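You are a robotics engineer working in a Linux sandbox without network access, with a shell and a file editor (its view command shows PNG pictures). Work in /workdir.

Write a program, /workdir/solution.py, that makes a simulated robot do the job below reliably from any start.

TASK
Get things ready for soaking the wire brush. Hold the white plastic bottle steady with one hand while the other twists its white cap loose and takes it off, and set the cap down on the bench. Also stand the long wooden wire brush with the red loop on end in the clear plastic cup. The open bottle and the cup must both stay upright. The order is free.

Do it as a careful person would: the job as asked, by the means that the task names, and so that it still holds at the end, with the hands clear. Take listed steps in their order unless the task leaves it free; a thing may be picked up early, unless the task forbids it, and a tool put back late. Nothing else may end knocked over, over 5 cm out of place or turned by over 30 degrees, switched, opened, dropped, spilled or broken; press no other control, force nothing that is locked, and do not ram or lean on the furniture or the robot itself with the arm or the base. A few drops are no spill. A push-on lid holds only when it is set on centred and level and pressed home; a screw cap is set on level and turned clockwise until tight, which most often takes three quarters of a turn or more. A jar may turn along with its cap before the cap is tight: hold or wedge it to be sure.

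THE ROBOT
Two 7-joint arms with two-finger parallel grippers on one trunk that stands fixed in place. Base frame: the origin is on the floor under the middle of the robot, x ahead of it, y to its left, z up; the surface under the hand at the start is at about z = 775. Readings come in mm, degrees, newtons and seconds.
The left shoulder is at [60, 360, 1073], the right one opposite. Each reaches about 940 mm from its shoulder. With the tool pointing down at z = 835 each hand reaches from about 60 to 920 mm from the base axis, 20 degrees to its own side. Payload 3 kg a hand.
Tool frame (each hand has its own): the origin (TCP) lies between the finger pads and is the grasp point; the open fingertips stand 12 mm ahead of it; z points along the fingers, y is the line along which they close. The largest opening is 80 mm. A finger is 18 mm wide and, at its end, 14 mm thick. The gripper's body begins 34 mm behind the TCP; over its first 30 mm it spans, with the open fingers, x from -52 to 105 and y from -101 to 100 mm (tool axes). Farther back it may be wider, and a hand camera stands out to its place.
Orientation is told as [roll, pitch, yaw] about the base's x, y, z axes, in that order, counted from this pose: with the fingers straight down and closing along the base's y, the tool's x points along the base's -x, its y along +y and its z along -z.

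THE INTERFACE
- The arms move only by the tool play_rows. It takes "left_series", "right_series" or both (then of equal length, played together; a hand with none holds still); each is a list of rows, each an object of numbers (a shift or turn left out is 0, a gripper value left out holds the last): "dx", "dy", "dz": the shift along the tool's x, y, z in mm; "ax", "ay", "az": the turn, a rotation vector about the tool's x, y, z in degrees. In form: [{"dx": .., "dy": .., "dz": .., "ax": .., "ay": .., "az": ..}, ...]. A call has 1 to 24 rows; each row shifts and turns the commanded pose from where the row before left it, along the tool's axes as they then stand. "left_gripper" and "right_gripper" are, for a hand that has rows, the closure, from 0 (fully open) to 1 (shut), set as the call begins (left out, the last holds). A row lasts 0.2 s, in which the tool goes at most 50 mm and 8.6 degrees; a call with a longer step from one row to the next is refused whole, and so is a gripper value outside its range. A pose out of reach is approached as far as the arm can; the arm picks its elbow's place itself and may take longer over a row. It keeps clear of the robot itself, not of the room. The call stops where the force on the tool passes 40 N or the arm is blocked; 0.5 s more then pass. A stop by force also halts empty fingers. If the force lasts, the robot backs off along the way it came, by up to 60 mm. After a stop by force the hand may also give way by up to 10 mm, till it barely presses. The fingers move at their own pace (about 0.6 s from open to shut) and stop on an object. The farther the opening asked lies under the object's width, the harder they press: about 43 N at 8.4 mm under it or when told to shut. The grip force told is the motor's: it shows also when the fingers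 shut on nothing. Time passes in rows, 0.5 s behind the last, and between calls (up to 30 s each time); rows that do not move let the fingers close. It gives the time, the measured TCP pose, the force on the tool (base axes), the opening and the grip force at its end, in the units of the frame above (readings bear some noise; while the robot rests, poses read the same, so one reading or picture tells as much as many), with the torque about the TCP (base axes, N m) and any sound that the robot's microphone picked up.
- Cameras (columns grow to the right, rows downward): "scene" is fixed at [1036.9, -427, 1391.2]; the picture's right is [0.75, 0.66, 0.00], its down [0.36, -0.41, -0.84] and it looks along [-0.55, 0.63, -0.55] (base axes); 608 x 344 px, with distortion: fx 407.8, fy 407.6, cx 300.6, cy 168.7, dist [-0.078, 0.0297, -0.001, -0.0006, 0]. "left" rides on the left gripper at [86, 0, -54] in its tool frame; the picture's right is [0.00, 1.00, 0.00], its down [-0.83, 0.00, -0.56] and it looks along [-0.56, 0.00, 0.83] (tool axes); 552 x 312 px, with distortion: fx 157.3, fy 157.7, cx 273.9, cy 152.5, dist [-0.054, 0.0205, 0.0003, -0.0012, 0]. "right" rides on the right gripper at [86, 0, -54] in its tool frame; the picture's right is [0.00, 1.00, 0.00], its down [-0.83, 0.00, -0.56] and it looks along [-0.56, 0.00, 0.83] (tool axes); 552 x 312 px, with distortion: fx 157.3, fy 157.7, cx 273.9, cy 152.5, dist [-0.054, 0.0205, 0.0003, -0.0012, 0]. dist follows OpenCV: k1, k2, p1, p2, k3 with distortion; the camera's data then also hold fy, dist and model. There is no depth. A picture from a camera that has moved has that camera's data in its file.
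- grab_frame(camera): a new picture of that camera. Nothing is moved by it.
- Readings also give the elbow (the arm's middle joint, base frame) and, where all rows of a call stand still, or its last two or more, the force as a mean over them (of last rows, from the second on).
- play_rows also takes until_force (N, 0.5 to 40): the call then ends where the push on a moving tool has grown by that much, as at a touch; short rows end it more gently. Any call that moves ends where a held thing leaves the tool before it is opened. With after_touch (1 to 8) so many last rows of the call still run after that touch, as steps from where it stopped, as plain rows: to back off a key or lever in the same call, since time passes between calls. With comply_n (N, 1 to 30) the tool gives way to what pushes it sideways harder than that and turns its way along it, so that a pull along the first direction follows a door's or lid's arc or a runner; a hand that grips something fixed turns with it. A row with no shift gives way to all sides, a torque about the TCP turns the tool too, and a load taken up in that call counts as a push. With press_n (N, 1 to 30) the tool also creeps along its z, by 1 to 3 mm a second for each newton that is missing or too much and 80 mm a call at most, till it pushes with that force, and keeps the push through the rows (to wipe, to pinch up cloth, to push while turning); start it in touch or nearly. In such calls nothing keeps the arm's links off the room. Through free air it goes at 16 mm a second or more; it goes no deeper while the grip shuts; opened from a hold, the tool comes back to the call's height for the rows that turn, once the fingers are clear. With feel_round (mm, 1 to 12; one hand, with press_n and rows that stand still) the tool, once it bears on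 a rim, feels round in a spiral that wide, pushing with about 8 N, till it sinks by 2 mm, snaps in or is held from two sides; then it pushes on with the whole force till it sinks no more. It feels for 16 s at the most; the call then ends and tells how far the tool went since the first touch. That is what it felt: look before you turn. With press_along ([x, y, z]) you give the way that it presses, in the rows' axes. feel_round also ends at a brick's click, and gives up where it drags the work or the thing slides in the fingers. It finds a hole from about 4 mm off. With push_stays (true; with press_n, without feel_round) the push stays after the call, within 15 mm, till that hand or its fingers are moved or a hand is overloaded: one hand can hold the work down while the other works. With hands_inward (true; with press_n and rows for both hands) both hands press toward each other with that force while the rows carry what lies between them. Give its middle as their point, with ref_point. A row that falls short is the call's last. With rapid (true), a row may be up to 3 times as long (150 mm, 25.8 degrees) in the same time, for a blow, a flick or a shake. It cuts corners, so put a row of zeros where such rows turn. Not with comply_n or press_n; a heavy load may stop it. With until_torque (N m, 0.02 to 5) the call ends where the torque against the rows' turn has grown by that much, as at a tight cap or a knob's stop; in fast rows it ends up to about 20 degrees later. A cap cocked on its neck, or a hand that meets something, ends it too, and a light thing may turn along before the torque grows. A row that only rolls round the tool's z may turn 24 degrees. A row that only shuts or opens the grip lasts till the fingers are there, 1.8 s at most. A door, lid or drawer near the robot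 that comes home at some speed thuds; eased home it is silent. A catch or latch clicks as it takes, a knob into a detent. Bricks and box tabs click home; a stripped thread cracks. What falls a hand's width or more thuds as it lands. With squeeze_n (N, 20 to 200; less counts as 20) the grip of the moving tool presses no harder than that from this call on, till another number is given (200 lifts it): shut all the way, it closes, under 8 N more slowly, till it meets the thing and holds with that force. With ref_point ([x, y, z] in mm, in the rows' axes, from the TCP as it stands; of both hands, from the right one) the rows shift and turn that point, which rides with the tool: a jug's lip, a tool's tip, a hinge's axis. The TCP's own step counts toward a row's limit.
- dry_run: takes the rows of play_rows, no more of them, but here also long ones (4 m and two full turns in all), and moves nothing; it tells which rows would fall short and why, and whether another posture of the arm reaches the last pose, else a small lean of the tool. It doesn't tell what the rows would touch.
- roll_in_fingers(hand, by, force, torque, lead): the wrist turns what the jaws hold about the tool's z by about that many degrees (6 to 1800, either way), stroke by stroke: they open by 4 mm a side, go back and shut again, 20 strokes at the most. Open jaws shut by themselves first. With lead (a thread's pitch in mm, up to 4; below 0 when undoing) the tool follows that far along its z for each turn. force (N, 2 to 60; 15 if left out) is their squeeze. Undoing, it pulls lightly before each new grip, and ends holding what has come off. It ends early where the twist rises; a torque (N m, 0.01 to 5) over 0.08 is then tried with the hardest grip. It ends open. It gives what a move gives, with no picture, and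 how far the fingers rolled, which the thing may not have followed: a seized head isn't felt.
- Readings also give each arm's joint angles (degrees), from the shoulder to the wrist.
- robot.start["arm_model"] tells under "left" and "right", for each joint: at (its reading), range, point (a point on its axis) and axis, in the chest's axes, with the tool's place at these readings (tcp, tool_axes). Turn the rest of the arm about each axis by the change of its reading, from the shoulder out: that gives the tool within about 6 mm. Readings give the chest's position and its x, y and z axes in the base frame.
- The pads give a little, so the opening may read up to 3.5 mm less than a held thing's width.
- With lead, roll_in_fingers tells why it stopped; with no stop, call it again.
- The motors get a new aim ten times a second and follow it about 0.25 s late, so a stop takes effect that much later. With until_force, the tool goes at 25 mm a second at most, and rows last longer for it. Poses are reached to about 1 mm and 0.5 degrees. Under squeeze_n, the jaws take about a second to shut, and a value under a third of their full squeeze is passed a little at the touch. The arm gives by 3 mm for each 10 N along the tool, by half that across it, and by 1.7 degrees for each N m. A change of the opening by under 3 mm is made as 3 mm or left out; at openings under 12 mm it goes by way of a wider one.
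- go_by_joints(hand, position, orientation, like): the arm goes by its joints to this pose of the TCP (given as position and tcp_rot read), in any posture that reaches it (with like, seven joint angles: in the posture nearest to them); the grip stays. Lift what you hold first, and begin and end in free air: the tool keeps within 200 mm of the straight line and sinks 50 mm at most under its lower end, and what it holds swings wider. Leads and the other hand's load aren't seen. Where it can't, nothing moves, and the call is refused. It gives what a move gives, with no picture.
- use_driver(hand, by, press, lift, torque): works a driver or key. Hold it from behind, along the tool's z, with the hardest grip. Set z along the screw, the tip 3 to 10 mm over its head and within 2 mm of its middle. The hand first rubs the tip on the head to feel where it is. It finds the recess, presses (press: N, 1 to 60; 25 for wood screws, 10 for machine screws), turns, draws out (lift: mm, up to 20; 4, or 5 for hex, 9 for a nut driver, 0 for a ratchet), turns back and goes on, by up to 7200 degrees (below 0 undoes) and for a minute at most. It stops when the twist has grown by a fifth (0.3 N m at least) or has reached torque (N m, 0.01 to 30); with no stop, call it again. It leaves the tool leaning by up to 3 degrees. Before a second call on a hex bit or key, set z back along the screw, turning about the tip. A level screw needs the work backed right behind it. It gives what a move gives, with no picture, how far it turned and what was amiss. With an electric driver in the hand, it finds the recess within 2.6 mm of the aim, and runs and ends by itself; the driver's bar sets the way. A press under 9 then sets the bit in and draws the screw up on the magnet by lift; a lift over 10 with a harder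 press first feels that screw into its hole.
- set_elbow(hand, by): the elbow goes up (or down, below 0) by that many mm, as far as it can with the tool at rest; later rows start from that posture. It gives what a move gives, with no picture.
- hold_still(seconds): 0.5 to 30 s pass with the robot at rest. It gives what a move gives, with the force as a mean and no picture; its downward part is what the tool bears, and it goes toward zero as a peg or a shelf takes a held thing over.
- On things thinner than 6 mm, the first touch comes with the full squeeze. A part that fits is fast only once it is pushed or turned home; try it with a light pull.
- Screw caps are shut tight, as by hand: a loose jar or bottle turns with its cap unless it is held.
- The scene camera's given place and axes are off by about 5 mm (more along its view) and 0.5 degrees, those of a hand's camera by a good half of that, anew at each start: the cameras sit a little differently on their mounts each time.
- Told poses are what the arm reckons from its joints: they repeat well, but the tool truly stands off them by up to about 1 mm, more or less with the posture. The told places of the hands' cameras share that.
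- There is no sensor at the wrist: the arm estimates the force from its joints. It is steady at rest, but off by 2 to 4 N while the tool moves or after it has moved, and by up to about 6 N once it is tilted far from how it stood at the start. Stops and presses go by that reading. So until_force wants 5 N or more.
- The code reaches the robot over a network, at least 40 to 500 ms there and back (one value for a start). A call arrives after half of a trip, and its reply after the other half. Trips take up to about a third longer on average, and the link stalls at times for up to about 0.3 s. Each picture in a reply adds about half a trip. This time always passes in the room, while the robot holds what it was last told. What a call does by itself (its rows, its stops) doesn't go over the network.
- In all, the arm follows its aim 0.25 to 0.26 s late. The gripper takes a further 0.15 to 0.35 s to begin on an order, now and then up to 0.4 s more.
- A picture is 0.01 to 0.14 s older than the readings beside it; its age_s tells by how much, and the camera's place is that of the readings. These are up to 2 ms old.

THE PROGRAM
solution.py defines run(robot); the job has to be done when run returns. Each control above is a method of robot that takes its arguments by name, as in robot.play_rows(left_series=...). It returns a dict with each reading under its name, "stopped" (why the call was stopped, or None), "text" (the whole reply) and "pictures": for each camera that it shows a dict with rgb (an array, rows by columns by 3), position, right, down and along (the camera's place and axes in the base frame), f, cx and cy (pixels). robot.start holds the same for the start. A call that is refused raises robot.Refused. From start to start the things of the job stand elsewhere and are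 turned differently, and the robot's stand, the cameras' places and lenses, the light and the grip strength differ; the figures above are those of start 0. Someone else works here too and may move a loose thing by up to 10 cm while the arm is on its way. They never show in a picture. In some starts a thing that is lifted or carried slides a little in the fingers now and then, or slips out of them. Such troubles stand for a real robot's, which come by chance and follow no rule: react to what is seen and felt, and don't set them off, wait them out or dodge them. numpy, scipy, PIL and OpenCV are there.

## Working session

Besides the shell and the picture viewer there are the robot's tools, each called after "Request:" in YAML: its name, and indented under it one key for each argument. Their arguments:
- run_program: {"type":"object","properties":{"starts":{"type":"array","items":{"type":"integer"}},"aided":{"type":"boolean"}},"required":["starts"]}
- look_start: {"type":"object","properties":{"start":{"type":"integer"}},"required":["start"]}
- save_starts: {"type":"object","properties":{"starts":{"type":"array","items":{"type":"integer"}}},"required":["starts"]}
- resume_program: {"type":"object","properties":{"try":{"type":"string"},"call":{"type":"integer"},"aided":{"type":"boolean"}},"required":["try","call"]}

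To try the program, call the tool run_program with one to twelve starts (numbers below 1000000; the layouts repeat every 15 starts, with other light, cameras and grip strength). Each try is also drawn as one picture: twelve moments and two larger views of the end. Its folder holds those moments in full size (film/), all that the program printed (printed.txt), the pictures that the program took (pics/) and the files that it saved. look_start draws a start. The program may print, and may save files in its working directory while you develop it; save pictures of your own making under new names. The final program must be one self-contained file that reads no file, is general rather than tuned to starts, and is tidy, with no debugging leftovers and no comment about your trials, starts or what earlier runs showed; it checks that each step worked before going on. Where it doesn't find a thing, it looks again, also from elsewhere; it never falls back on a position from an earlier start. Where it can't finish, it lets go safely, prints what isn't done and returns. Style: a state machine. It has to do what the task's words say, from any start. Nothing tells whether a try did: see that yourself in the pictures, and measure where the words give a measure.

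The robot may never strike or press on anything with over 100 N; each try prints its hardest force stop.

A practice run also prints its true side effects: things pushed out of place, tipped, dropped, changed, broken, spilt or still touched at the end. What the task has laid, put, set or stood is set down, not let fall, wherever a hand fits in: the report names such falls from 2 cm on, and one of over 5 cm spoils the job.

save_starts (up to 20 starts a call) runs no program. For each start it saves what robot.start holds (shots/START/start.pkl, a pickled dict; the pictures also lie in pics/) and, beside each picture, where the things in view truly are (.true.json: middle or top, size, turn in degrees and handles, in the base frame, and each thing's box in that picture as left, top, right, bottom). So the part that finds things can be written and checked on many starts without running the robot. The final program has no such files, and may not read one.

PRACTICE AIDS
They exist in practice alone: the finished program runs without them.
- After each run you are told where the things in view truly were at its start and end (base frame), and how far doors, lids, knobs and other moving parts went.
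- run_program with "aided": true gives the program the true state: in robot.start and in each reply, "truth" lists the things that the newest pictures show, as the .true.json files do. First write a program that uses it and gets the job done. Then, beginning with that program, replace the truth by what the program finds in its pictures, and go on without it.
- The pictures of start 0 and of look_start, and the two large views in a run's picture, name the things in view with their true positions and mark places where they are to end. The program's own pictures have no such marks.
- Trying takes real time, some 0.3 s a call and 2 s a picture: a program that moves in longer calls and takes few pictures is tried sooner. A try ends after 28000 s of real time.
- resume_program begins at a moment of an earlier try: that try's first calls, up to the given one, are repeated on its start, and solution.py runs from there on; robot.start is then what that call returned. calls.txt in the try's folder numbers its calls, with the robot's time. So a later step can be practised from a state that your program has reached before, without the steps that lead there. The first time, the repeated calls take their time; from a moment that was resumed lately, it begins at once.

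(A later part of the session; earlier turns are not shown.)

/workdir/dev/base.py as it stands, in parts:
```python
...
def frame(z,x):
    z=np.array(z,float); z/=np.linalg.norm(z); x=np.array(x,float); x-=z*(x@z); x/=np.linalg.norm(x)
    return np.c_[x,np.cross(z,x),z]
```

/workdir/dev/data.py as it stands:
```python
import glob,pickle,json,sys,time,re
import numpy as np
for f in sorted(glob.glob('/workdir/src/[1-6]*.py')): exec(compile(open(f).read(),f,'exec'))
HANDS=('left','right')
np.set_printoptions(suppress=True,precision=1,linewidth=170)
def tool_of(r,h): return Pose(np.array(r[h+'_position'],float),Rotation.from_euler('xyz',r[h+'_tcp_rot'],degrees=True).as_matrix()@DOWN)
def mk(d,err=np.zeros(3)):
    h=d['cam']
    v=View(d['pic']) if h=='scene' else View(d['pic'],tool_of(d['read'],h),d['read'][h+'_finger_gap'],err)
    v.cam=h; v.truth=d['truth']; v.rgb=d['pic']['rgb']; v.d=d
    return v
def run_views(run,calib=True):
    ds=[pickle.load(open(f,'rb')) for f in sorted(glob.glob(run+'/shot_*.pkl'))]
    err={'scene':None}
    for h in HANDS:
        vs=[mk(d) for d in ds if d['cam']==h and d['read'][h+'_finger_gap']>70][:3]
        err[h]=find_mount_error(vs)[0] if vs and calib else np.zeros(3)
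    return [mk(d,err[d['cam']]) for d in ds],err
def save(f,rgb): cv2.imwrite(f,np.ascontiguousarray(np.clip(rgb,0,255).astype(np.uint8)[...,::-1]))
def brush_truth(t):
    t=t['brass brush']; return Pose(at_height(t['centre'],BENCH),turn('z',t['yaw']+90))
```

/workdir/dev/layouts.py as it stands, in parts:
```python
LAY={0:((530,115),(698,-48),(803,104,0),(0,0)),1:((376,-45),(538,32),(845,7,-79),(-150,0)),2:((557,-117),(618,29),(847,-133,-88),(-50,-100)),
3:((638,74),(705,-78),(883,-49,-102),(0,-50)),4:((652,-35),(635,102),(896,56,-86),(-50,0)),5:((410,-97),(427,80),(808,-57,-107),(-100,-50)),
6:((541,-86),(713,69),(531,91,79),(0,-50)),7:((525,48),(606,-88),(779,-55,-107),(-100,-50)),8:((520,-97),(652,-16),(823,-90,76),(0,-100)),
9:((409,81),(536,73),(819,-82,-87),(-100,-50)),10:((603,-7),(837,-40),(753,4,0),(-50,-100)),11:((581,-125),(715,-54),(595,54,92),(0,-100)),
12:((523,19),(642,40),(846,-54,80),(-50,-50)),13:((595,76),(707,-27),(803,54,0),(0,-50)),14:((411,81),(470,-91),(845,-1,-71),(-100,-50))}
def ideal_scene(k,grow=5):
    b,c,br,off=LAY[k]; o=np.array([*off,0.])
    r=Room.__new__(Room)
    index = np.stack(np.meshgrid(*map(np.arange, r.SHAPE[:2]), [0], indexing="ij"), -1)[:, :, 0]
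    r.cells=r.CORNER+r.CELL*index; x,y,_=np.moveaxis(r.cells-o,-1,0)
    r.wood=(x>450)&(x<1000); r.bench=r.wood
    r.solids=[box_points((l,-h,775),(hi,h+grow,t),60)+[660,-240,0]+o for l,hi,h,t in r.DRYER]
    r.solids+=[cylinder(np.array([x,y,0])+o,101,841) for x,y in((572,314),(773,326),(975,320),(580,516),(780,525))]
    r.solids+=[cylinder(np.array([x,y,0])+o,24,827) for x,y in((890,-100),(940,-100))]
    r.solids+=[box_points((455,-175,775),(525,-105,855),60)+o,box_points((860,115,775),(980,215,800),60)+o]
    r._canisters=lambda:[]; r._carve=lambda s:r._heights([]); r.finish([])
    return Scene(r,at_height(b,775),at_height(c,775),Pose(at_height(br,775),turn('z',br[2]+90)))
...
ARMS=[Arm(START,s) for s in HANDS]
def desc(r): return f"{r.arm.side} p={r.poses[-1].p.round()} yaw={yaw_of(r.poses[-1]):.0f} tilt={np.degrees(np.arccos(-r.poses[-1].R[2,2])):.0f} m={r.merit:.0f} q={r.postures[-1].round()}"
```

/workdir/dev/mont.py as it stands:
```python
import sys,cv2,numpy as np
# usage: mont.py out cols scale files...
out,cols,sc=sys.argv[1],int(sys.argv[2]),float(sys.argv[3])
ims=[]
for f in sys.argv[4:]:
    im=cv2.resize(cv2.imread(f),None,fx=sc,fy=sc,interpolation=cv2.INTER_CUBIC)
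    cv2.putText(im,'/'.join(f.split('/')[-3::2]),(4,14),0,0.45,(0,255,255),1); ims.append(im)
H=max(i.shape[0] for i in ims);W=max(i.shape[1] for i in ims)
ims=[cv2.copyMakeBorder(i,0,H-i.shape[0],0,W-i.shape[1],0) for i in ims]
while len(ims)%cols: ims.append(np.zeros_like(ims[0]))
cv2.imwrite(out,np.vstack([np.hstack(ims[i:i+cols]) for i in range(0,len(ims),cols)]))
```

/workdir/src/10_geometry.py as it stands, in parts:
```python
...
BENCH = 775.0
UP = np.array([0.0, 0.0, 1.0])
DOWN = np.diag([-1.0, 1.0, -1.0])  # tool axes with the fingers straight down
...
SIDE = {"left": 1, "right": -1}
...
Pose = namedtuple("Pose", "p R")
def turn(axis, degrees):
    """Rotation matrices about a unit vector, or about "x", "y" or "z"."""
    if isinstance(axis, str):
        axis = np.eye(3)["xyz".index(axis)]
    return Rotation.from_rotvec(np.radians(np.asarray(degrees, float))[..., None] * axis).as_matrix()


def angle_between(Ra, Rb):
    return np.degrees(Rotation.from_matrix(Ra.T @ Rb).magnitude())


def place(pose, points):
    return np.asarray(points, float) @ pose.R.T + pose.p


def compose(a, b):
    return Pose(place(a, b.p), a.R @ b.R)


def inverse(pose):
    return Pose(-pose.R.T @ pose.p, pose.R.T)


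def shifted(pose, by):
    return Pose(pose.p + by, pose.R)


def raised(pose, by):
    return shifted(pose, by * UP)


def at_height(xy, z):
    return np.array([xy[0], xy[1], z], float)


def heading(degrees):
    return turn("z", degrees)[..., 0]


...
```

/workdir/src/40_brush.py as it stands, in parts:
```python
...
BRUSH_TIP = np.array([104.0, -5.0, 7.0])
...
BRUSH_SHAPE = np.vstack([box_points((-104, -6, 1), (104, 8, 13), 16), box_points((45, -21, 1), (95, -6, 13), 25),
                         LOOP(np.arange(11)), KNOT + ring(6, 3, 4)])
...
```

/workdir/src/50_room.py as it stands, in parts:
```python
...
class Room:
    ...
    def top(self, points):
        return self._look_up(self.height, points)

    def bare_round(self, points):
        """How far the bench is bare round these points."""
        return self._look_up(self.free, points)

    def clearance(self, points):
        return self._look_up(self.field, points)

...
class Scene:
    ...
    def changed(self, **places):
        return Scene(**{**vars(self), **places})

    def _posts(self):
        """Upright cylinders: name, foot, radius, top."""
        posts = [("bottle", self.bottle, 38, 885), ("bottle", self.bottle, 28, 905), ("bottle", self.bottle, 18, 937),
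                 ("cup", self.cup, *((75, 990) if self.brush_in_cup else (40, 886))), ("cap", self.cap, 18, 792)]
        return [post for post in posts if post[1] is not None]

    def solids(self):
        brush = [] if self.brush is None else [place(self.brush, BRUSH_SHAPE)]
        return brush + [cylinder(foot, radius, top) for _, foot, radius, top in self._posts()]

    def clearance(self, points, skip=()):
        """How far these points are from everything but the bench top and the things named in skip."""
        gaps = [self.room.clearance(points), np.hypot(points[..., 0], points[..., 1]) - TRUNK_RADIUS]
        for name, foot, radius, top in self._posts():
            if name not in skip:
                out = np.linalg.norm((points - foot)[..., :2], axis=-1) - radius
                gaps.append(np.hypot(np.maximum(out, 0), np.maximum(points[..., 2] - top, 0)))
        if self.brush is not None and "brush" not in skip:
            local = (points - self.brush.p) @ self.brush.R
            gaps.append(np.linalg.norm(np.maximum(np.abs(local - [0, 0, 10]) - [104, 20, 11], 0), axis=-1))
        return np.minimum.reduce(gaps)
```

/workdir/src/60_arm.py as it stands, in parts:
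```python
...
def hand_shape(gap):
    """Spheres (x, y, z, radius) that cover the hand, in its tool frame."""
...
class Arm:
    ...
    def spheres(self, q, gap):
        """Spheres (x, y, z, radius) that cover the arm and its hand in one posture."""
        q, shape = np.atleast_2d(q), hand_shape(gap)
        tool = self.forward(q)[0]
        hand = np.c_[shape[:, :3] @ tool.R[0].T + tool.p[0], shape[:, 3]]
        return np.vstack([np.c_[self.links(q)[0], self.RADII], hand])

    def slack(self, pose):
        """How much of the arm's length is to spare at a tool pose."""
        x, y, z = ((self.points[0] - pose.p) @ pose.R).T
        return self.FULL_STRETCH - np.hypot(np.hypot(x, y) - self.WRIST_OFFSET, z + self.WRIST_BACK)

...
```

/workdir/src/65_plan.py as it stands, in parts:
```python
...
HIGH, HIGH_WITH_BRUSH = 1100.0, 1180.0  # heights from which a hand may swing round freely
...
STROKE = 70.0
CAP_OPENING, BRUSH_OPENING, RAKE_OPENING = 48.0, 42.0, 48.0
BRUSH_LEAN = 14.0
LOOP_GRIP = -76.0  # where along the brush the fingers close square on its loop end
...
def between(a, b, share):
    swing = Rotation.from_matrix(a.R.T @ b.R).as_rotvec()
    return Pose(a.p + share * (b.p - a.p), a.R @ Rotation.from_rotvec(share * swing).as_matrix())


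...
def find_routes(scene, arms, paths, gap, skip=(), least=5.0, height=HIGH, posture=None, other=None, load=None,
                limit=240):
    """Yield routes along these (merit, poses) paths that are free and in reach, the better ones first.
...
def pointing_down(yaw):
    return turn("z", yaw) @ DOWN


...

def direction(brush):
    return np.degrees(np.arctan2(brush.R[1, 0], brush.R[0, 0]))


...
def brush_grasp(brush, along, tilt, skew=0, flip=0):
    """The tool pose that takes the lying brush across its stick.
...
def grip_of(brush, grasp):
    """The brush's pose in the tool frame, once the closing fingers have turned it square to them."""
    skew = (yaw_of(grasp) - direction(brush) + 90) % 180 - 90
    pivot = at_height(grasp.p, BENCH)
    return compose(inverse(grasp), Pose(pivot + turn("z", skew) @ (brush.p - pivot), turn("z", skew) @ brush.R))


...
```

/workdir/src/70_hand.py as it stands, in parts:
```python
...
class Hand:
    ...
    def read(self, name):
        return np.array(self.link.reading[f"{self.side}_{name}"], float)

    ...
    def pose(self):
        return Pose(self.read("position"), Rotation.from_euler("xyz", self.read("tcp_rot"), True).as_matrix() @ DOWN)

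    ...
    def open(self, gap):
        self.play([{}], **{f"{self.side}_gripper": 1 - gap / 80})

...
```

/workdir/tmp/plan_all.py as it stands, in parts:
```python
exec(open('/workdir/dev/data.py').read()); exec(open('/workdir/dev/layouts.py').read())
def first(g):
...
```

```bash
cd /workdir && sed -i 's/r.wood=(x>450)&(x<1000)/r.wood=(x>450)\&(x<1040)/' dev/layouts.py && cat > tmp/dbg.py <<'EOF'
exec(open('/workdir/dev/data.py').read()); exec(open('/workdir/dev/layouts.py').read())
sh=hand_shape(42)
for k,dy in ((3,0),(3,45),(3,70),(11,-45),(2,60),(9,60),(7,0),(14,0)):
    sc=ideal_scene(k); b=shifted(sc.brush,[0,dy,0]); sc=sc.changed(brush=b); res=[]
    for along,tilt,skew in itertools.product((-82,-76,-70,-2,14,30,70),range(-40,45,4),range(-36,37,6)):
        g=brush_grasp(b,along,tilt,skew,0); P=place(g,sh[:,:3])
        c=(sc.clearance(P,{'brush'})-sh[:,3]); low=(P[:,2]-sh[:,3])[sh[:,2]<-30].min()-775
        sl=max(a.slack(g) for a in ARMS); tc=sc.clearance(place(compose(g,grip_of(b,g)),BRUSH_SHAPE),{'brush'}).min()
        if low>5 and sl>6 and tc>5: res.append((c.min()-0.1*abs(skew),along,tilt,skew,c.min(),sl,sh[c.argmin()]))
    res.sort(key=lambda r:-r[0]); print('==',k,dy)
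    for grp in ((-90,-50),(-10,40),(50,90)):
        for r in [r for r in res if grp[0]<r[1]<grp[1]][:2]: print('  s,tilt,skew',r[1:4],f'clear {r[4]:.0f} slack {r[5]:.0f}',r[6])
EOF
python tmp/dbg.py
```

```text
== 3 0
  s,tilt,skew (-70, 12, 6) clear 9 slack 10 [-52.  17. -80.   0.]
  s,tilt,skew (-70, 12, 0) clear 7 slack 8 [ -31.    60.6 -100.     0. ]
  s,tilt,skew (-2, 40, 18) clear -2 slack 8 [  0. 101. -40.   0.]
  s,tilt,skew (-2, 40, 24) clear -2 slack 9 [-21. 101. -34.   0.]
== 3 45
  s,tilt,skew (-70, 16, 24) clear 24 slack 6 [   0.    0. -135.   50.]
  s,tilt,skew (-76, 16, 24) clear 20 slack 12 [   0.    0. -135.   50.]
== 3 70
  s,tilt,skew (-70, 12, 12) clear 18 slack 9 [ -31.  101. -100.    0.]
  s,tilt,skew (-82, 8, 12) clear 13 slack 9 [ -31.  101. -100.    0.]
== 11 -45
  s,tilt,skew (-76, -28, -30) clear 13 slack 168 [-52. -17. -42.   0.]
  s,tilt,skew (-70, -28, -30) clear 13 slack 173 [ 31. 101. -85.   0.]
  s,tilt,skew (30, 8, 36) clear 8 slack 168 [  31. -101.  -55.    0.]
  s,tilt,skew (14, 0, 36) clear 7 slack 164 [ -31. -101.  -85.    0.]
  s,tilt,skew (70, 16, -36) clear 19 slack 184 [ 21. 101. -34.   0.]
  s,tilt,skew (70, 12, -36) clear 18 slack 190 [ 21. 101. -34.   0.]
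== 2 60
  s,tilt,skew (-82, 28, -24) clear 32 slack 92 [ 21. 101. -34.   0.]
  s,tilt,skew (-70, 32, -18) clear 30 slack 92 [ 21. 101. -34.   0.]
  s,tilt,skew (-2, 24, -24) clear 17 slack 10 [ -21. -101.  -34.    0.]
  s,tilt,skew (-2, 28, -18) clear 14 slack 22 [ -21. -101.  -34.    0.]
== 9 60
  s,tilt,skew (-76, 44, -12) clear 28 slack 118 [ 21. 101. -34.   0.]
  s,tilt,skew (-82, 44, -12) clear 28 slack 123 [ 21. 101. -34.   0.]
  s,tilt,skew (-2, 20, -36) clear 19 slack 9 [ -21. -101.  -34.    0.]
  s,tilt,skew (-2, 24, -36) clear 17 slack 18 [ -21. -101.  -34.    0.]
== 7 0
  s,tilt,skew (-82, -16, 18) clear 20 slack 26 [-21. 101. -34.   0.]
  s,tilt,skew (-82, -12, 18) clear 20 slack 40 [-31. 101. -55.   0.]
  s,tilt,skew (-2, 24, -6) clear 18 slack 61 [  0. 101. -34.   0.]
  s,tilt,skew (14, 32, -12) clear 19 slack 54 [ -21. -101.  -34.    0.]
  s,tilt,skew (70, 20, 0) clear -2 slack 6 [-21.   80.8 -40.    0. ]
  s,tilt,skew (70, 24, 0) clear -2 slack 14 [-21.   80.8 -40.    0. ]
== 14 0
  s,tilt,skew (-82, 20, -36) clear 19 slack 59 [ -21. -101.  -34.    0.]
  s,tilt,skew (-82, 44, -24) clear 17 slack 99 [ 21. 101. -34.   0.]
  s,tilt,skew (-2, 32, 30) clear 26 slack 12 [   0. -101.  -34.    0.]
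  s,tilt,skew (-2, 36, 30) clear 23 slack 17 [-31.   80.8 -85.    0. ]
```

```bash
cd /workdir && python - <<'EOF'
s=open('src/65_plan.py').read()
head=s[:s.index('def direction(brush):')]
head=head.replace("CAP_OPENING, BRUSH_OPENING, RAKE_OPENING = 48.0, 42.0, 48.0","CAP_OPENING, BRUSH_OPENING, RAKE_OPENING, PASS_OPENING = 48.0, 42.0, 48.0, 56.0")
body='''def stick_point(along):
    """The middle of what the fingers close on at a place along the brush."""
    return np.array([along, np.interp(along, (-92, -78, -50, -30, -5), (-4, -6, -2, 4, 3)), 8.0])


def held_at(grip):
    """Where along the brush the fingers are; grip is the brush's pose in the tool frame."""
    return inverse(grip).p[0]


def grasp_on(brush, along, tilt, skew=0, flip=0):
    """The tool pose that takes the brush across its stick.

    The fingers lean toward the bristles by tilt; without flip the camera is on that side.
    """
    return compose(brush, Pose(stick_point(along), turn("z", skew) @ turn("y", -tilt) @ pointing_down(180 + flip)))


def over_bench(pose, gap):
    """The pose raised or lowered until the fingertips keep this gap from the bench."""
    return Pose(at_height(pose.p, BENCH + gap + np.abs(pose.R[2]) @ [9, 35, 12]), pose.R)


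def turned_about(pose, pivot, degrees):
    return Pose(pivot + turn("z", degrees) @ (pose.p - pivot), turn("z", degrees) @ pose.R)


def room_round_brush(scene, brush):
    return scene.clearance(place(brush, BRUSH_SHAPE), {"brush"}).min()


def stand_path(cup, grip, yaw, lean_to):
    """Poses that lower the brush, held as grip tells, into the cup, leaning, and then draw the hand back."""
    along = grip.R[:, 0]
    across = np.cross([0, 1, 0], along) / np.linalg.norm(np.cross([0, 1, 0], along))
    upright = np.c_[-UP, heading(yaw), heading(yaw - 90)] @ np.c_[along, across, np.cross(along, across)].T
    R = turn(heading(yaw + lean_to + 90), BRUSH_LEAN) @ upright
    tip = at_height(cup, BENCH + 5) - 7 * heading(yaw + lean_to)
    inside = Pose(tip - R @ place(grip, BRUSH_TIP), R)
    over = raised(inside, 130)
    return [shifted(over, 30 * UP - 100 * R[:, 2] * [1, 1, 0]), over, inside, shifted(inside, -60 * R[:, 2])]


def stand_routes(scene, arm, grip):
    paths = [(-0.15 * min(abs(lean_to), 180 - abs(lean_to)), stand_path(scene.cup, grip, yaw, lean_to))
             for yaw in range(-180, 180, 12) for lean_to in range(-135, 181, 45) if held_at(grip) < -45]
    return find_routes(scene.changed(brush=None), [arm], paths, BRUSH_OPENING, (), 12, HIGH_WITH_BRUSH)


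def pass_plans(scene, giver, taker, grip):
    """Yield routes on which one hand offers the brush in the air and the other takes its free end."""
    by_loop, side = held_at(grip) > -30, SIDE[giver.side]
    offers = []
    for x, swing, slope in itertools.product((480, 580), (60, 90, 120), (0, 20, 40)):
        lie = turn("z", side * swing) @ turn("y", slope) if by_loop else turn("z", -side * swing) @ turn("y", -slope)
        offer = compose(Pose(np.array([x, 0, 1090.0]), lie), inverse(grip))
        back = shifted(offer, -70 * offer.R[:, 2])
        offers.append((0, [shifted(back, [0, side * 120, 0]), back, offer]))
    air = scene.changed(brush=None)
    for offer in find_routes(air, [giver], offers, BRUSH_OPENING, (), 25, HIGH_WITH_BRUSH):
        brush = compose(offer.poses[-1], grip)
        other = np.vstack([giver.spheres(q, BRUSH_OPENING) for q in offer.postures[-3:]])
        grasps = ([grasp_on(brush, LOOP_GRIP - 3, tilt) for tilt in (70, 90, 110)] if by_loop else
                  [grasp_on(brush, 30, tilt) for tilt in (0, -20, -40)])
        paths = [(-3 * i, [shifted(grasp, -back * grasp.R[:, 2]) for back in (170, 80, 0)])
                 for i, grasp in enumerate(grasps)]
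        for take in find_routes(air, [taker], paths, PASS_OPENING, (), 15, HIGH_WITH_BRUSH, other=other):
            if not by_loop or any(stand_routes(scene, taker, compose(inverse(take.poses[-1]), brush))):
                yield offer, take


def take_routes(scene, arms, least):
    """Yield routes that take the lying brush: first those that lead straight to the cup, then by way of a pass."""
    now = room_round_brush(scene, scene.brush)
    for direct, alongs, skews, flips in ((True, (LOOP_GRIP, LOOP_GRIP - 6, LOOP_GRIP + 6), (0, -5, 5), (0,)),
                                         (False, (14, -2, 30), (0, -6, 6, -12, 12), (0, 180)),
                                         (False, (LOOP_GRIP,), (0, -5, 5), (0, 180))):
        paths = []
        for along, skew in itertools.product(alongs, skews):
            squared = turned_about(scene.brush, place(scene.brush, stick_point(along)), skew)
            if room_round_brush(scene, squared) < min(now - 2, 8):
                continue
            for tilt, flip in itertools.product(range(-8 if direct else -40, 41, 4), flips):
                grasp = over_bench(grasp_on(scene.brush, along, tilt, skew, flip), 2.0)
                merit = -0.8 * abs(skew) - 0.1 * abs(along - alongs[0]) - 0.2 * abs(tilt - 24 * direct)
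                paths.append((merit, [raised(grasp, 100), grasp]))
        routes = find_routes(scene, arms, paths, BRUSH_OPENING, {"brush"}, least, HIGH_WITH_BRUSH)
        for route in itertools.islice(routes, 6):
            grip = compose(inverse(route.poses[-1]), scene.brush)
            taker = next(arm for arm in arms if arm is not route.arm)
            if any(stand_routes(scene, route.arm, grip) if direct else pass_plans(scene, route.arm, taker, grip)):
                yield route


def rake_routes(scene, arms, least):
    """Yield routes on which both fingertips push the brush sideways, out to where it can be taken."""
    brush, found = scene.brush, []
    now = room_round_brush(scene, brush)
    for (side, along, edge), way, swing in itertools.product(((1, 25, 19), (-1, 2, -13)), (30, 50, 70, 95),
                                                             (0, -12, 12, -24, 24, -36, 36)):
        pushed = shifted(turned_about(brush, place(brush, [along, 0, 0]), swing), -side * way * brush.R[:, 1])
        rooms = [room_round_brush(scene, between(brush, pushed, share)) for share in (0.25, 0.5, 0.75, 1)]
        on_bench = scene.room.bare_round(place(pushed, [[-60, 0, 0], [70, 0, 0]])).min() > 10
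        if abs(swing) > 0.6 * way or min(rooms) < min(now - 2, 10) or not on_bench:
            continue
        paths = []
        for lean, flip in itertools.product(range(-10, 31, 10), (90, -90)):
            touch = Pose(np.array([along, edge, 3 + np.abs(turn("x", lean)[2]) @ [0, 9, 12]]),
                         turn("x", side * lean) @ pointing_down(flip))
            begin, end = compose(brush, shifted(touch, [0, 7 * side, 0])), compose(pushed, touch)
            paths.append((-0.3 * abs(lean), [raised(begin, 100), begin, end]))
        for route in itertools.islice(find_routes(scene, arms, paths, RAKE_OPENING, {"brush"}, 0.6 * least), 1):
            for take in itertools.islice(take_routes(scene.changed(brush=pushed), arms, least + 3), 1):
                found.append(route._replace(merit=route.merit + take.merit - 0.3 * abs(swing) - 0.1 * way))
    yield from sorted(found, key=lambda route: -route.merit)
'''
open('src/65_plan.py','w').write(head+body)
EOF
cat > tmp/plan_all.py <<'EOF'
exec(open('/workdir/dev/data.py').read()); exec(open('/workdir/dev/layouts.py').read())
def first(g):
    return next(iter(g),None)
def brush_plan(sc,out):
    for step in range(3):
      t=time.time()
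      for least in (14,9,5):
        r=first(take_routes(sc,ARMS,least))
        if r:
            g=compose(inverse(r.poses[-1]),sc.brush); arm=r.arm
            out.append(f"  take({least}) [{time.time()-t:.1f}s] s={held_at(g):.0f} {desc(r)}")
            for n in range(3):
                s=first(stand_routes(sc,arm,g))
                if s: out.append(f"  stand {desc(s._replace(poses=s.poses[:-1]))}"); return True
                tk=next(a for a in ARMS if a is not arm); o,k=first(pass_plans(sc,arm,tk,g))
                g=compose(inverse(k.poses[-1]),compose(o.poses[-1],g)); arm=tk; out.append(f"  pass {desc(o)} | {desc(k)}")
        r=first(rake_routes(sc,ARMS,least))
        if r:
            side=np.sign(((r.poses[-2].p-sc.brush.p)@sc.brush.R)[1]); touch=shifted(r.poses[-2],-7*side*sc.brush.R[:,1])
            b=compose(compose(r.poses[-1],inverse(touch)),sc.brush)
            out.append(f"  rake({least}) [{time.time()-t:.1f}s] {(b.p-sc.brush.p).round()} {angle_between(b.R,sc.brush.R):.0f}deg {desc(r)}"); sc=sc.changed(brush=b); break
      else:
        out.append(f"  NONE [{time.time()-t:.1f}s]"); return False
if __name__=='__main__':
  for k in map(int,sys.argv[1:]):
    sc=ideal_scene(k); out=[f"== {k} {LAY[k]}"]; brush_plan(sc,out)
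    print('\n'.join(out),flush=True)
EOF
export OMP_NUM_THREADS=1; (python tmp/plan_all.py 0 1 2 3 4 5 6 7 > tmp/a.txt 2>&1 &  python tmp/plan_all.py 8 9 10 11 12 13 14 > tmp/b.txt 2>&1; wait); cat tmp/a.txt tmp/b.txt | sed 's/ q=\[[^]]*\]//g'
```

```text
== 0 ((530, 115), (698, -48), (803, 104, 0), (0, 0))
  take(14) [1.1s] s=-2 left p=[800. 102. 789.] yaw=-96 tilt=0 m=18
  pass left p=[ 576.   -0. 1104.] yaw=-126 tilt=0 m=48 | right p=[ 546.  -71. 1098.] yaw=-120 tilt=70 m=40
  stand right p=[733. -40. 958.] yaw=12 tilt=6 m=48
== 1 ((376, -45), (538, 32), (845, 7, -79), (-150, 0))
  NONE [0.8s]
== 2 ((557, -117), (618, 29), (847, -133, -88), (-50, -100))
  NONE [0.6s]
== 3 ((638, 74), (705, -78), (883, -49, -102), (0, -50))
  take(9) [0.5s] s=-70 right p=[814. -39. 791.] yaw=173 tilt=12 m=11
  stand right p=[733. -68. 950.] yaw=-34 tilt=69 m=20
== 4 ((652, -35), (635, 102), (896, 56, -86), (-50, 0))
  take(14) [0.7s] s=-76 left p=[821.  45. 792.] yaw=-176 tilt=24 m=28
  stand left p=[657.  87. 957.] yaw=-36 tilt=52 m=48
== 5 ((410, -97), (427, 80), (808, -57, -107), (-100, -50))
  take(14) [0.9s] s=-82 right p=[728. -38. 792.] yaw=163 tilt=24 m=36
  stand right p=[401.  91. 963.] yaw=156 tilt=52 m=48
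<string>:20: RuntimeWarning: invalid value encountered in arccos
== 6 ((541, -86), (713, 69), (531, 91, 79), (0, -50))
  rake(14) [3.1s] [-10. -50.   0.] 24deg right p=[527.  53. 791.] yaw=55 tilt=10 m=51
  take(14) [1.2s] s=-2 right p=[521.  38. 789.] yaw=139 tilt=nan m=39
  pass right p=[ 579.   -8. 1102.] yaw=-125 tilt=40 m=48 | left p=[ 603.   51. 1147.] yaw=60 tilt=70 m=42
  stand left p=[748.  53. 957.] yaw=156 tilt=6 m=48
== 7 ((525, 48), (606, -88), (779, -55, -107), (-100, -50))
  take(14) [1.4s] s=-70 left p=[711. -39. 789.] yaw=163 tilt=0 m=21
  stand left p=[641. -92. 949.] yaw=-108 tilt=90 m=17
== 8 ((520, -97), (652, -16), (823, -90, 76), (0, -100))
  take(14) [1.0s] s=30 right p=[793. -86. 791.] yaw=166 tilt=16 m=28
  pass right p=[ 468.  -27. 1106.] yaw=-120 tilt=16 m=48 | left p=[ 514.   71. 1098.] yaw=60 tilt=70 m=48
  stand left p=[662.  19. 958.] yaw=72 tilt=6 m=48
== 9 ((409, 81), (536, 73), (819, -82, -87), (-100, -50))
  NONE [0.6s]
== 10 ((603, -7), (837, -40), (753, 4, 0), (-50, -100))
  take(9) [1.4s] s=30 left p=[750.  34. 791.] yaw=90 tilt=12 m=17
  pass left p=[ 462.   24. 1106.] yaw=120 tilt=12 m=48 | right p=[ 525.  -65. 1098.] yaw=-60 tilt=70 m=48
  stand right p=[800. -31. 957.] yaw=-12 tilt=34 m=48
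== 11 ((581, -125), (715, -54), (595, 54, 92), (0, -100))
  NONE [6.8s]
== 12 ((523, 19), (642, 40), (846, -54, 80), (-50, -50))
  take(14) [1.0s] s=30 right p=[816. -52. 791.] yaw=-22 tilt=16 m=10
  pass right p=[ 598.  -24. 1106.] yaw=108 tilt=16 m=48 | left p=[ 535.   65. 1098.] yaw=120 tilt=70 m=39
  stand left p=[611.  18. 957.] yaw=36 tilt=34 m=48
== 13 ((595, 76), (707, -27), (803, 54, 0), (0, -50))
  take(14) [1.0s] s=14 left p=[800.  68. 791.] yaw=96 tilt=20 m=11
  pass left p=[ 568.   15. 1101.] yaw=126 tilt=40 m=48 | right p=[ 621.  -59. 1125.] yaw=-60 tilt=70 m=45
  stand right p=[672. -11. 957.] yaw=-24 tilt=14 m=48
== 14 ((411, 81), (470, -91), (845, -1, -71), (-100, -50))
  NONE [6.0s]
```

```bash
cd /workdir && python - <<'EOF'
s=open('src/65_plan.py').read()
s=s[:s.index('def rake_routes(scene, arms, least):')]
s=s.replace("np.interp(along, (-92, -78, -50, -30, -5), (-4, -6, -2, 4, 3))","np.interp(along, (-92, -78, -30, 30, 70), (-4, -6, 3, 3, -8))")
s=s.replace("(False, (14, -2, 30), (0, -6, 6, -12, 12), (0, 180))","(False, (14, -2, 30, 70), (0, -6, 6, -12, 12), (0, 180))")
s=s.replace("CAP_OPENING, BRUSH_OPENING, RAKE_OPENING, PASS_OPENING = 48.0, 42.0, 48.0, 56.0","CAP_OPENING, BRUSH_OPENING, PASS_OPENING = 48.0, 42.0, 56.0")
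s=s.replace('''def over_bench(pose, gap):
    """The pose raised or lowered until the fingertips keep this gap from the bench."""
    return Pose(at_height(pose.p, BENCH + gap + np.abs(pose.R[2]) @ [9, 35, 12]), pose.R)
''','''def fingers_reach(R, opening, way):
    """How far the fingertips stand out from the TCP in a direction."""
    x, y, z = way @ R
    return 9 * abs(x) + (opening / 2 + 14) * abs(y) + max(12 * z, -8 * z)


def over_bench(pose, opening, gap):
    """The pose raised or lowered until the fingertips keep this gap from the bench."""
    return Pose(at_height(pose.p, BENCH + gap + fingers_reach(pose.R, opening, -UP)), pose.R)
''').replace("over_bench(grasp_on(scene.brush, along, tilt, skew, flip), 2.0)","over_bench(grasp_on(scene.brush, along, tilt, skew, flip), BRUSH_OPENING, 2.0)")
s+='''def pushes(brush):
    """Yield ways to push the brush sideways: merit, opening, place touched, direction, hand yaws, outcome.

    Spread fingers round its middle steer it. Shut fingers at one end swing it about the other.
    """
    for way, (along, edge, opening) in itertools.product((30, 50, 70, 95), (
            (25, 10, 48), (2, -4, 48), (-78, 7, 0), (-78, -19, 0), (78, 4, 0), (78, -22, 0))):
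        spot, push = place(brush, [along, edge, 0]), -np.sign(edge) * brush.R[:, 1]
        swings = (0, -0.25, 0.25, -0.5, 0.5) if opening else (-0.4 * np.sign(edge * along),)
        for swing in way * np.array(swings):
            pushed = shifted(turned_about(brush, spot, swing), way * push)
            yaws = (90, -90) if opening else range(0, 360, 30)
            yield -0.1 * way - 0.2 * abs(swing), opening, spot, push, yaws, pushed


def push_plans(scene, arms, least):
    """Yield routes, each with its opening, on which the fingertips push the brush to where it can be taken."""
    brush, found = scene.brush, []
    now = room_round_brush(scene, brush)
    for merit, opening, spot, push, yaws, pushed in pushes(brush):
        room = min(room_round_brush(scene, between(brush, pushed, share)) for share in (0.25, 0.5, 0.75, 1))
        if room < min(now - 2, 8) or scene.room.bare_round(place(pushed, [[-60, 0, 0], [70, 0, 0]])).min() < 10:
            continue
        paths, motion = [], compose(pushed, inverse(brush))
        for yaw, tilt in itertools.product(yaws, range(-30, 41, 10)):
            R = brush.R @ turn("z", yaw) @ turn("y", -tilt) @ DOWN
            touch = over_bench(Pose(spot - fingers_reach(R, opening, push) * push, R), opening, 3.0)
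            begin = shifted(touch, -7 * push)
            paths.append((-0.2 * abs(tilt), [raised(begin, 100), begin, compose(motion, touch)]))
        for route in itertools.islice(find_routes(scene, arms, paths, opening, {"brush"}, 0.7 * least), 1):
            for take in itertools.islice(take_routes(scene.changed(brush=pushed), arms, least + 3), 1):
                found.append((merit + route.merit + take.merit, route, opening, pushed))
    for _, route, opening, pushed in sorted(found, key=lambda plan: -plan[0]):
        yield route, opening, pushed
'''
open('src/65_plan.py','w').write(s)
s=open('src/50_room.py').read()
s=s.replace('''        """Upright cylinders: name, foot, radius, top."""
        posts = [("bottle", self.bottle, 38, 885), ("bottle", self.bottle, 28, 905), ("bottle", self.bottle, 18, 937),
                 ("cup", self.cup, *((75, 990) if self.brush_in_cup else (40, 886))), ("cap", self.cap, 18, 792)]
''','''        """Upright cylinders: name, foot, radius, bottom, top."""
        posts = [("bottle", self.bottle, *size) for size in ((38, BENCH, 885), (28, 885, 905), (18, 905, 937))]
        posts += [("cup", self.cup, *size) for size in ((34, BENCH, 820), (40, 820, 886))]
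        posts += [("cup", self.cup, 75, 886, 990)] * self.brush_in_cup + [("cap", self.cap, 18, BENCH, 792)]
''').replace("for _, foot, radius, top in self._posts()]","for _, foot, radius, _, top in self._posts()]").replace("for name, foot, radius, top in self._posts():","for name, foot, radius, bottom, top in self._posts():").replace("gaps.append(np.hypot(np.maximum(out, 0), np.maximum(points[..., 2] - top, 0)))","gaps.append(np.hypot(np.maximum(out, 0), points[..., 2] - np.clip(points[..., 2], bottom, top)))")
open('src/50_room.py','w').write(s)
s=open('tmp/plan_all.py').read()
a=s.index("        r=first(rake_routes"); b=s.index("            out.append(f\"  rake(")
s=s[:a]+"        r=first(push_plans(sc,ARMS,least))\n        if r:\n            r,op,b=r\n"+s[b:].replace("rake({least})","push({least}) op={op}")
open('tmp/plan_all.py','w').write(s)
EOF
sed -i 's/np.arccos(-r.poses\[-1\].R\[2,2\])/np.arccos(min(1,-r.poses[-1].R[2,2]))/' dev/layouts.py
export OMP_NUM_THREADS=1; (python tmp/plan_all.py 1 2 3 6 7 > tmp/a.txt 2>&1 &  python tmp/plan_all.py 9 10 11 14 > tmp/b.txt 2>&1; wait); cat tmp/a.txt tmp/b.txt | sed 's/ q=\[[^]]*\]//g'
```

```text
== 1 ((376, -45), (538, 32), (845, 7, -79), (-150, 0))
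  NONE [1.1s]
== 2 ((557, -117), (618, 29), (847, -133, -88), (-50, -100))
  NONE [4.5s]
== 3 ((638, 74), (705, -78), (883, -49, -102), (0, -50))
  take(9) [0.9s] s=-70 right p=[814. -39. 791.] yaw=173 tilt=12 m=11
  stand right p=[733. -68. 950.] yaw=-34 tilt=69 m=20
== 6 ((541, -86), (713, 69), (531, 91, 79), (0, -50))
  take(14) [1.0s] s=70 right p=[464. 112. 792.] yaw=-179 tilt=40 m=17
  pass right p=[ 508.  -65. 1107.] yaw=-48 tilt=40 m=48 | left p=[ 435.   65. 1098.] yaw=120 tilt=70 m=34
  stand left p=[687.  41. 957.] yaw=48 tilt=34 m=48
== 7 ((525, 48), (606, -88), (779, -55, -107), (-100, -50))
  take(14) [1.3s] s=-70 left p=[711. -39. 789.] yaw=163 tilt=0 m=21
  stand left p=[641. -92. 949.] yaw=-108 tilt=90 m=17
== 9 ((409, 81), (536, 73), (819, -82, -87), (-100, -50))
  push(9) op=0 [5.8s] [ 1. 22.  0.] 20deg left p=[736. -66. 793.] yaw=-107 tilt=30 m=8
  take(14) [0.8s] s=-82 right p=[740. -41. 792.] yaw=163 tilt=32 m=34
  stand right p=[517.  94. 963.] yaw=132 tilt=44 m=48
== 10 ((603, -7), (837, -40), (753, 4, 0), (-50, -100))
  take(9) [1.8s] s=30 left p=[750.  34. 791.] yaw=90 tilt=12 m=17
  pass left p=[ 462.   24. 1106.] yaw=120 tilt=12 m=48 | right p=[ 525.  -65. 1098.] yaw=-60 tilt=70 m=48
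  stand right p=[800. -31. 957.] yaw=-12 tilt=34 m=48
== 11 ((581, -125), (715, -54), (595, 54, 92), (0, -100))
  push(14) op=0 [6.4s] [  3. -13.   0.] 12deg left p=[513.  59. 792.] yaw=-106 tilt=20 m=26
  take(14) [1.2s] s=70 left p=[528.  32. 792.] yaw=-154 tilt=32 m=21
  pass left p=[ 552.   65. 1107.] yaw=132 tilt=32 m=48 | right p=[ 625.  -65. 1098.] yaw=-60 tilt=70 m=48
  stand right p=[750. -46. 958.] yaw=12 tilt=6 m=48
== 14 ((411, 81), (470, -91), (845, -1, -71), (-100, -50))
  push(14) op=0 [5.0s] [-2. 13.  0.] 12deg left p=[770. -33. 793.] yaw=-53 tilt=30 m=21
  take(14) [0.7s] s=-76 right p=[768.  -2. 792.] yaw=-173 tilt=24 m=34
  stand right p=[ 445. -103.  957.] yaw=-156 tilt=52 m=48
```

```bash
cd /workdir && cat > tmp/dbg.py <<'EOF'
exec(open('/workdir/dev/data.py').read()); exec(open('/workdir/dev/layouts.py').read())
for k in (1,2):
    sc=ideal_scene(k); brush=sc.brush; print('==',k)
    for merit, opening, spot, push, yaws, pushed in pushes(brush):
        if opening or push[1]<0 or ((spot-brush.p)@brush.R)[0]>0: continue
        room = min(room_round_brush(sc, between(brush, pushed, share)) for share in (0.25, 0.5, 0.75, 1))
        print('way',merit,'room',room,'bare',sc.room.bare_round(place(pushed, [[-60, 0, 0],[40,0,0], [70, 0, 0]])),'take',[any(take_routes(sc.changed(brush=pushed),ARMS,l)) for l in (8,12,17)])
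        res=[]; sh=hand_shape(0); motion=compose(pushed,inverse(brush))
        for yaw, tilt in itertools.product(yaws, range(-30, 41, 10)):
            R = brush.R @ turn("z", yaw) @ turn("y", -tilt) @ DOWN
            touch = over_bench(Pose(spot - fingers_reach(R, opening, push) * push, R), opening, 3.0)
            begin = shifted(touch, -7 * push); end=compose(motion,touch)
            c=[(sc.clearance(place(p,sh[:,:3]),{'brush'})-sh[:,3]) for p in (begin,end)]
            sl=[min(a.slack(begin),a.slack(end)) for a in ARMS]
            if max(sl)>8: res.append((min(c[0].min(),c[1].min()).round(),yaw,tilt,np.round(sl),sh[c[0].argmin()],c[0].min().round()))
        for r in sorted(res,key=lambda r:-r[0])[:3]: print('    ',*r)
EOF
python tmp/dbg.py; python dev/mont.py tmp/m.png 2 1.3 shots/1/pics/000_scene.png shots/2/pics/000_scene.png $(ls runs/006_start1/pics/*left.png | tail -1) $(ls runs/006_start2/pics/*right.png | tail -1)
```

```text
== 1
way -5.4 room 57.811954498291016 bare [93.4  5.4  0. ] take [False, False, False]
     15.0 90 -30 [ 26. -49.] [ 9.  0. 12.  0.] 15.0
     14.0 90 -20 [ 13. -29.] [ 21.   40.4 -34.    0. ] 14.0
     7.0 270 20 [ 13. -29.] [-21.  -40.4 -34.    0. ] 14.0
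way -9.0 room 59.217777252197266 bare [76.5  8.   0. ] take [True, True, True]
     15.0 90 -30 [ 26. -68.] [ 9.  0. 12.  0.] 15.0
     14.0 90 -20 [ 13. -43.] [ 21.   40.4 -34.    0. ] 14.0
     5.0 120 -30 [ 46. -14.] [ 21.   60.6 -34.    0. ] 5.0
way -12.600000000000001 room 36.898223876953125 bare [59.9 12.9  0. ] take [True, True, True]
     15.0 90 -30 [ 26. -85.] [ 9.  0. 12.  0.] 15.0
     14.0 90 -20 [ 13. -56.] [ 21.   40.4 -34.    0. ] 14.0
     5.0 120 -30 [ 46. -35.] [ 21.   60.6 -34.    0. ] 5.0
way -17.1 room 9.918506622314453 bare [39.5 22.3  0. ] take [True, True, True]
     14.0 90 -20 [ 13. -72.] [ 21.   40.4 -34.    0. ] 14.0
     6.0 90 -30 [  26. -106.] [ 9.  0. 12.  0.] 15.0
     5.0 120 -30 [ 46. -61.] [ 21.   60.6 -34.    0. ] 5.0
== 2
way -5.4 room 21.077322006225586 bare [80.  48.5 48.9] take [False, False, False]
     4.0 270 20 [-54.  18.] [-21.   60.6 -34.    0. ] 4.0
     2.0 90 -20 [-54.  18.] [ 21.  -60.6 -34.    0. ] 4.0
     1.0 270 10 [-71.  37.] [-21.   60.6 -34.    0. ] 1.0
way -9.0 room 21.730087280273438 bare [93.8 51.9 46.9] take [True, True, True]
     1.0 90 -10 [-71.  27.] [ 21.  -60.6 -34.    0. ] 1.0
     1.0 270 10 [-71.  27.] [-21.   60.6 -34.    0. ] 1.0
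     -2.0 0 -10 [-121.   23.] [-52. -17. -42.   0.] -2.0
way -12.600000000000001 room 21.537559509277344 bare [92.4 55.7 44.6] take [True, True, True]
     1.0 90 -10 [-71.  18.] [ 21.  -60.6 -34.    0. ] 1.0
     1.0 270 10 [-71.  18.] [-21.   60.6 -34.    0. ] 1.0
     -2.0 0 -10 [-121.   22.] [-52. -17. -42.   0.] -2.0
way -17.1 room 13.269213676452637 bare [72.3 62.5 43.7] take [True, True, True]
     -2.0 0 -10 [-121.   21.] [-52. -17. -42.   0.] -2.0
     -2.0 90 0 [-90.  36.] [ 21.  -80.8 -34.    0. ] -2.0
     -2.0 180 10 [-121.   21.] [106.  13. -48.   0.] -2.0
```

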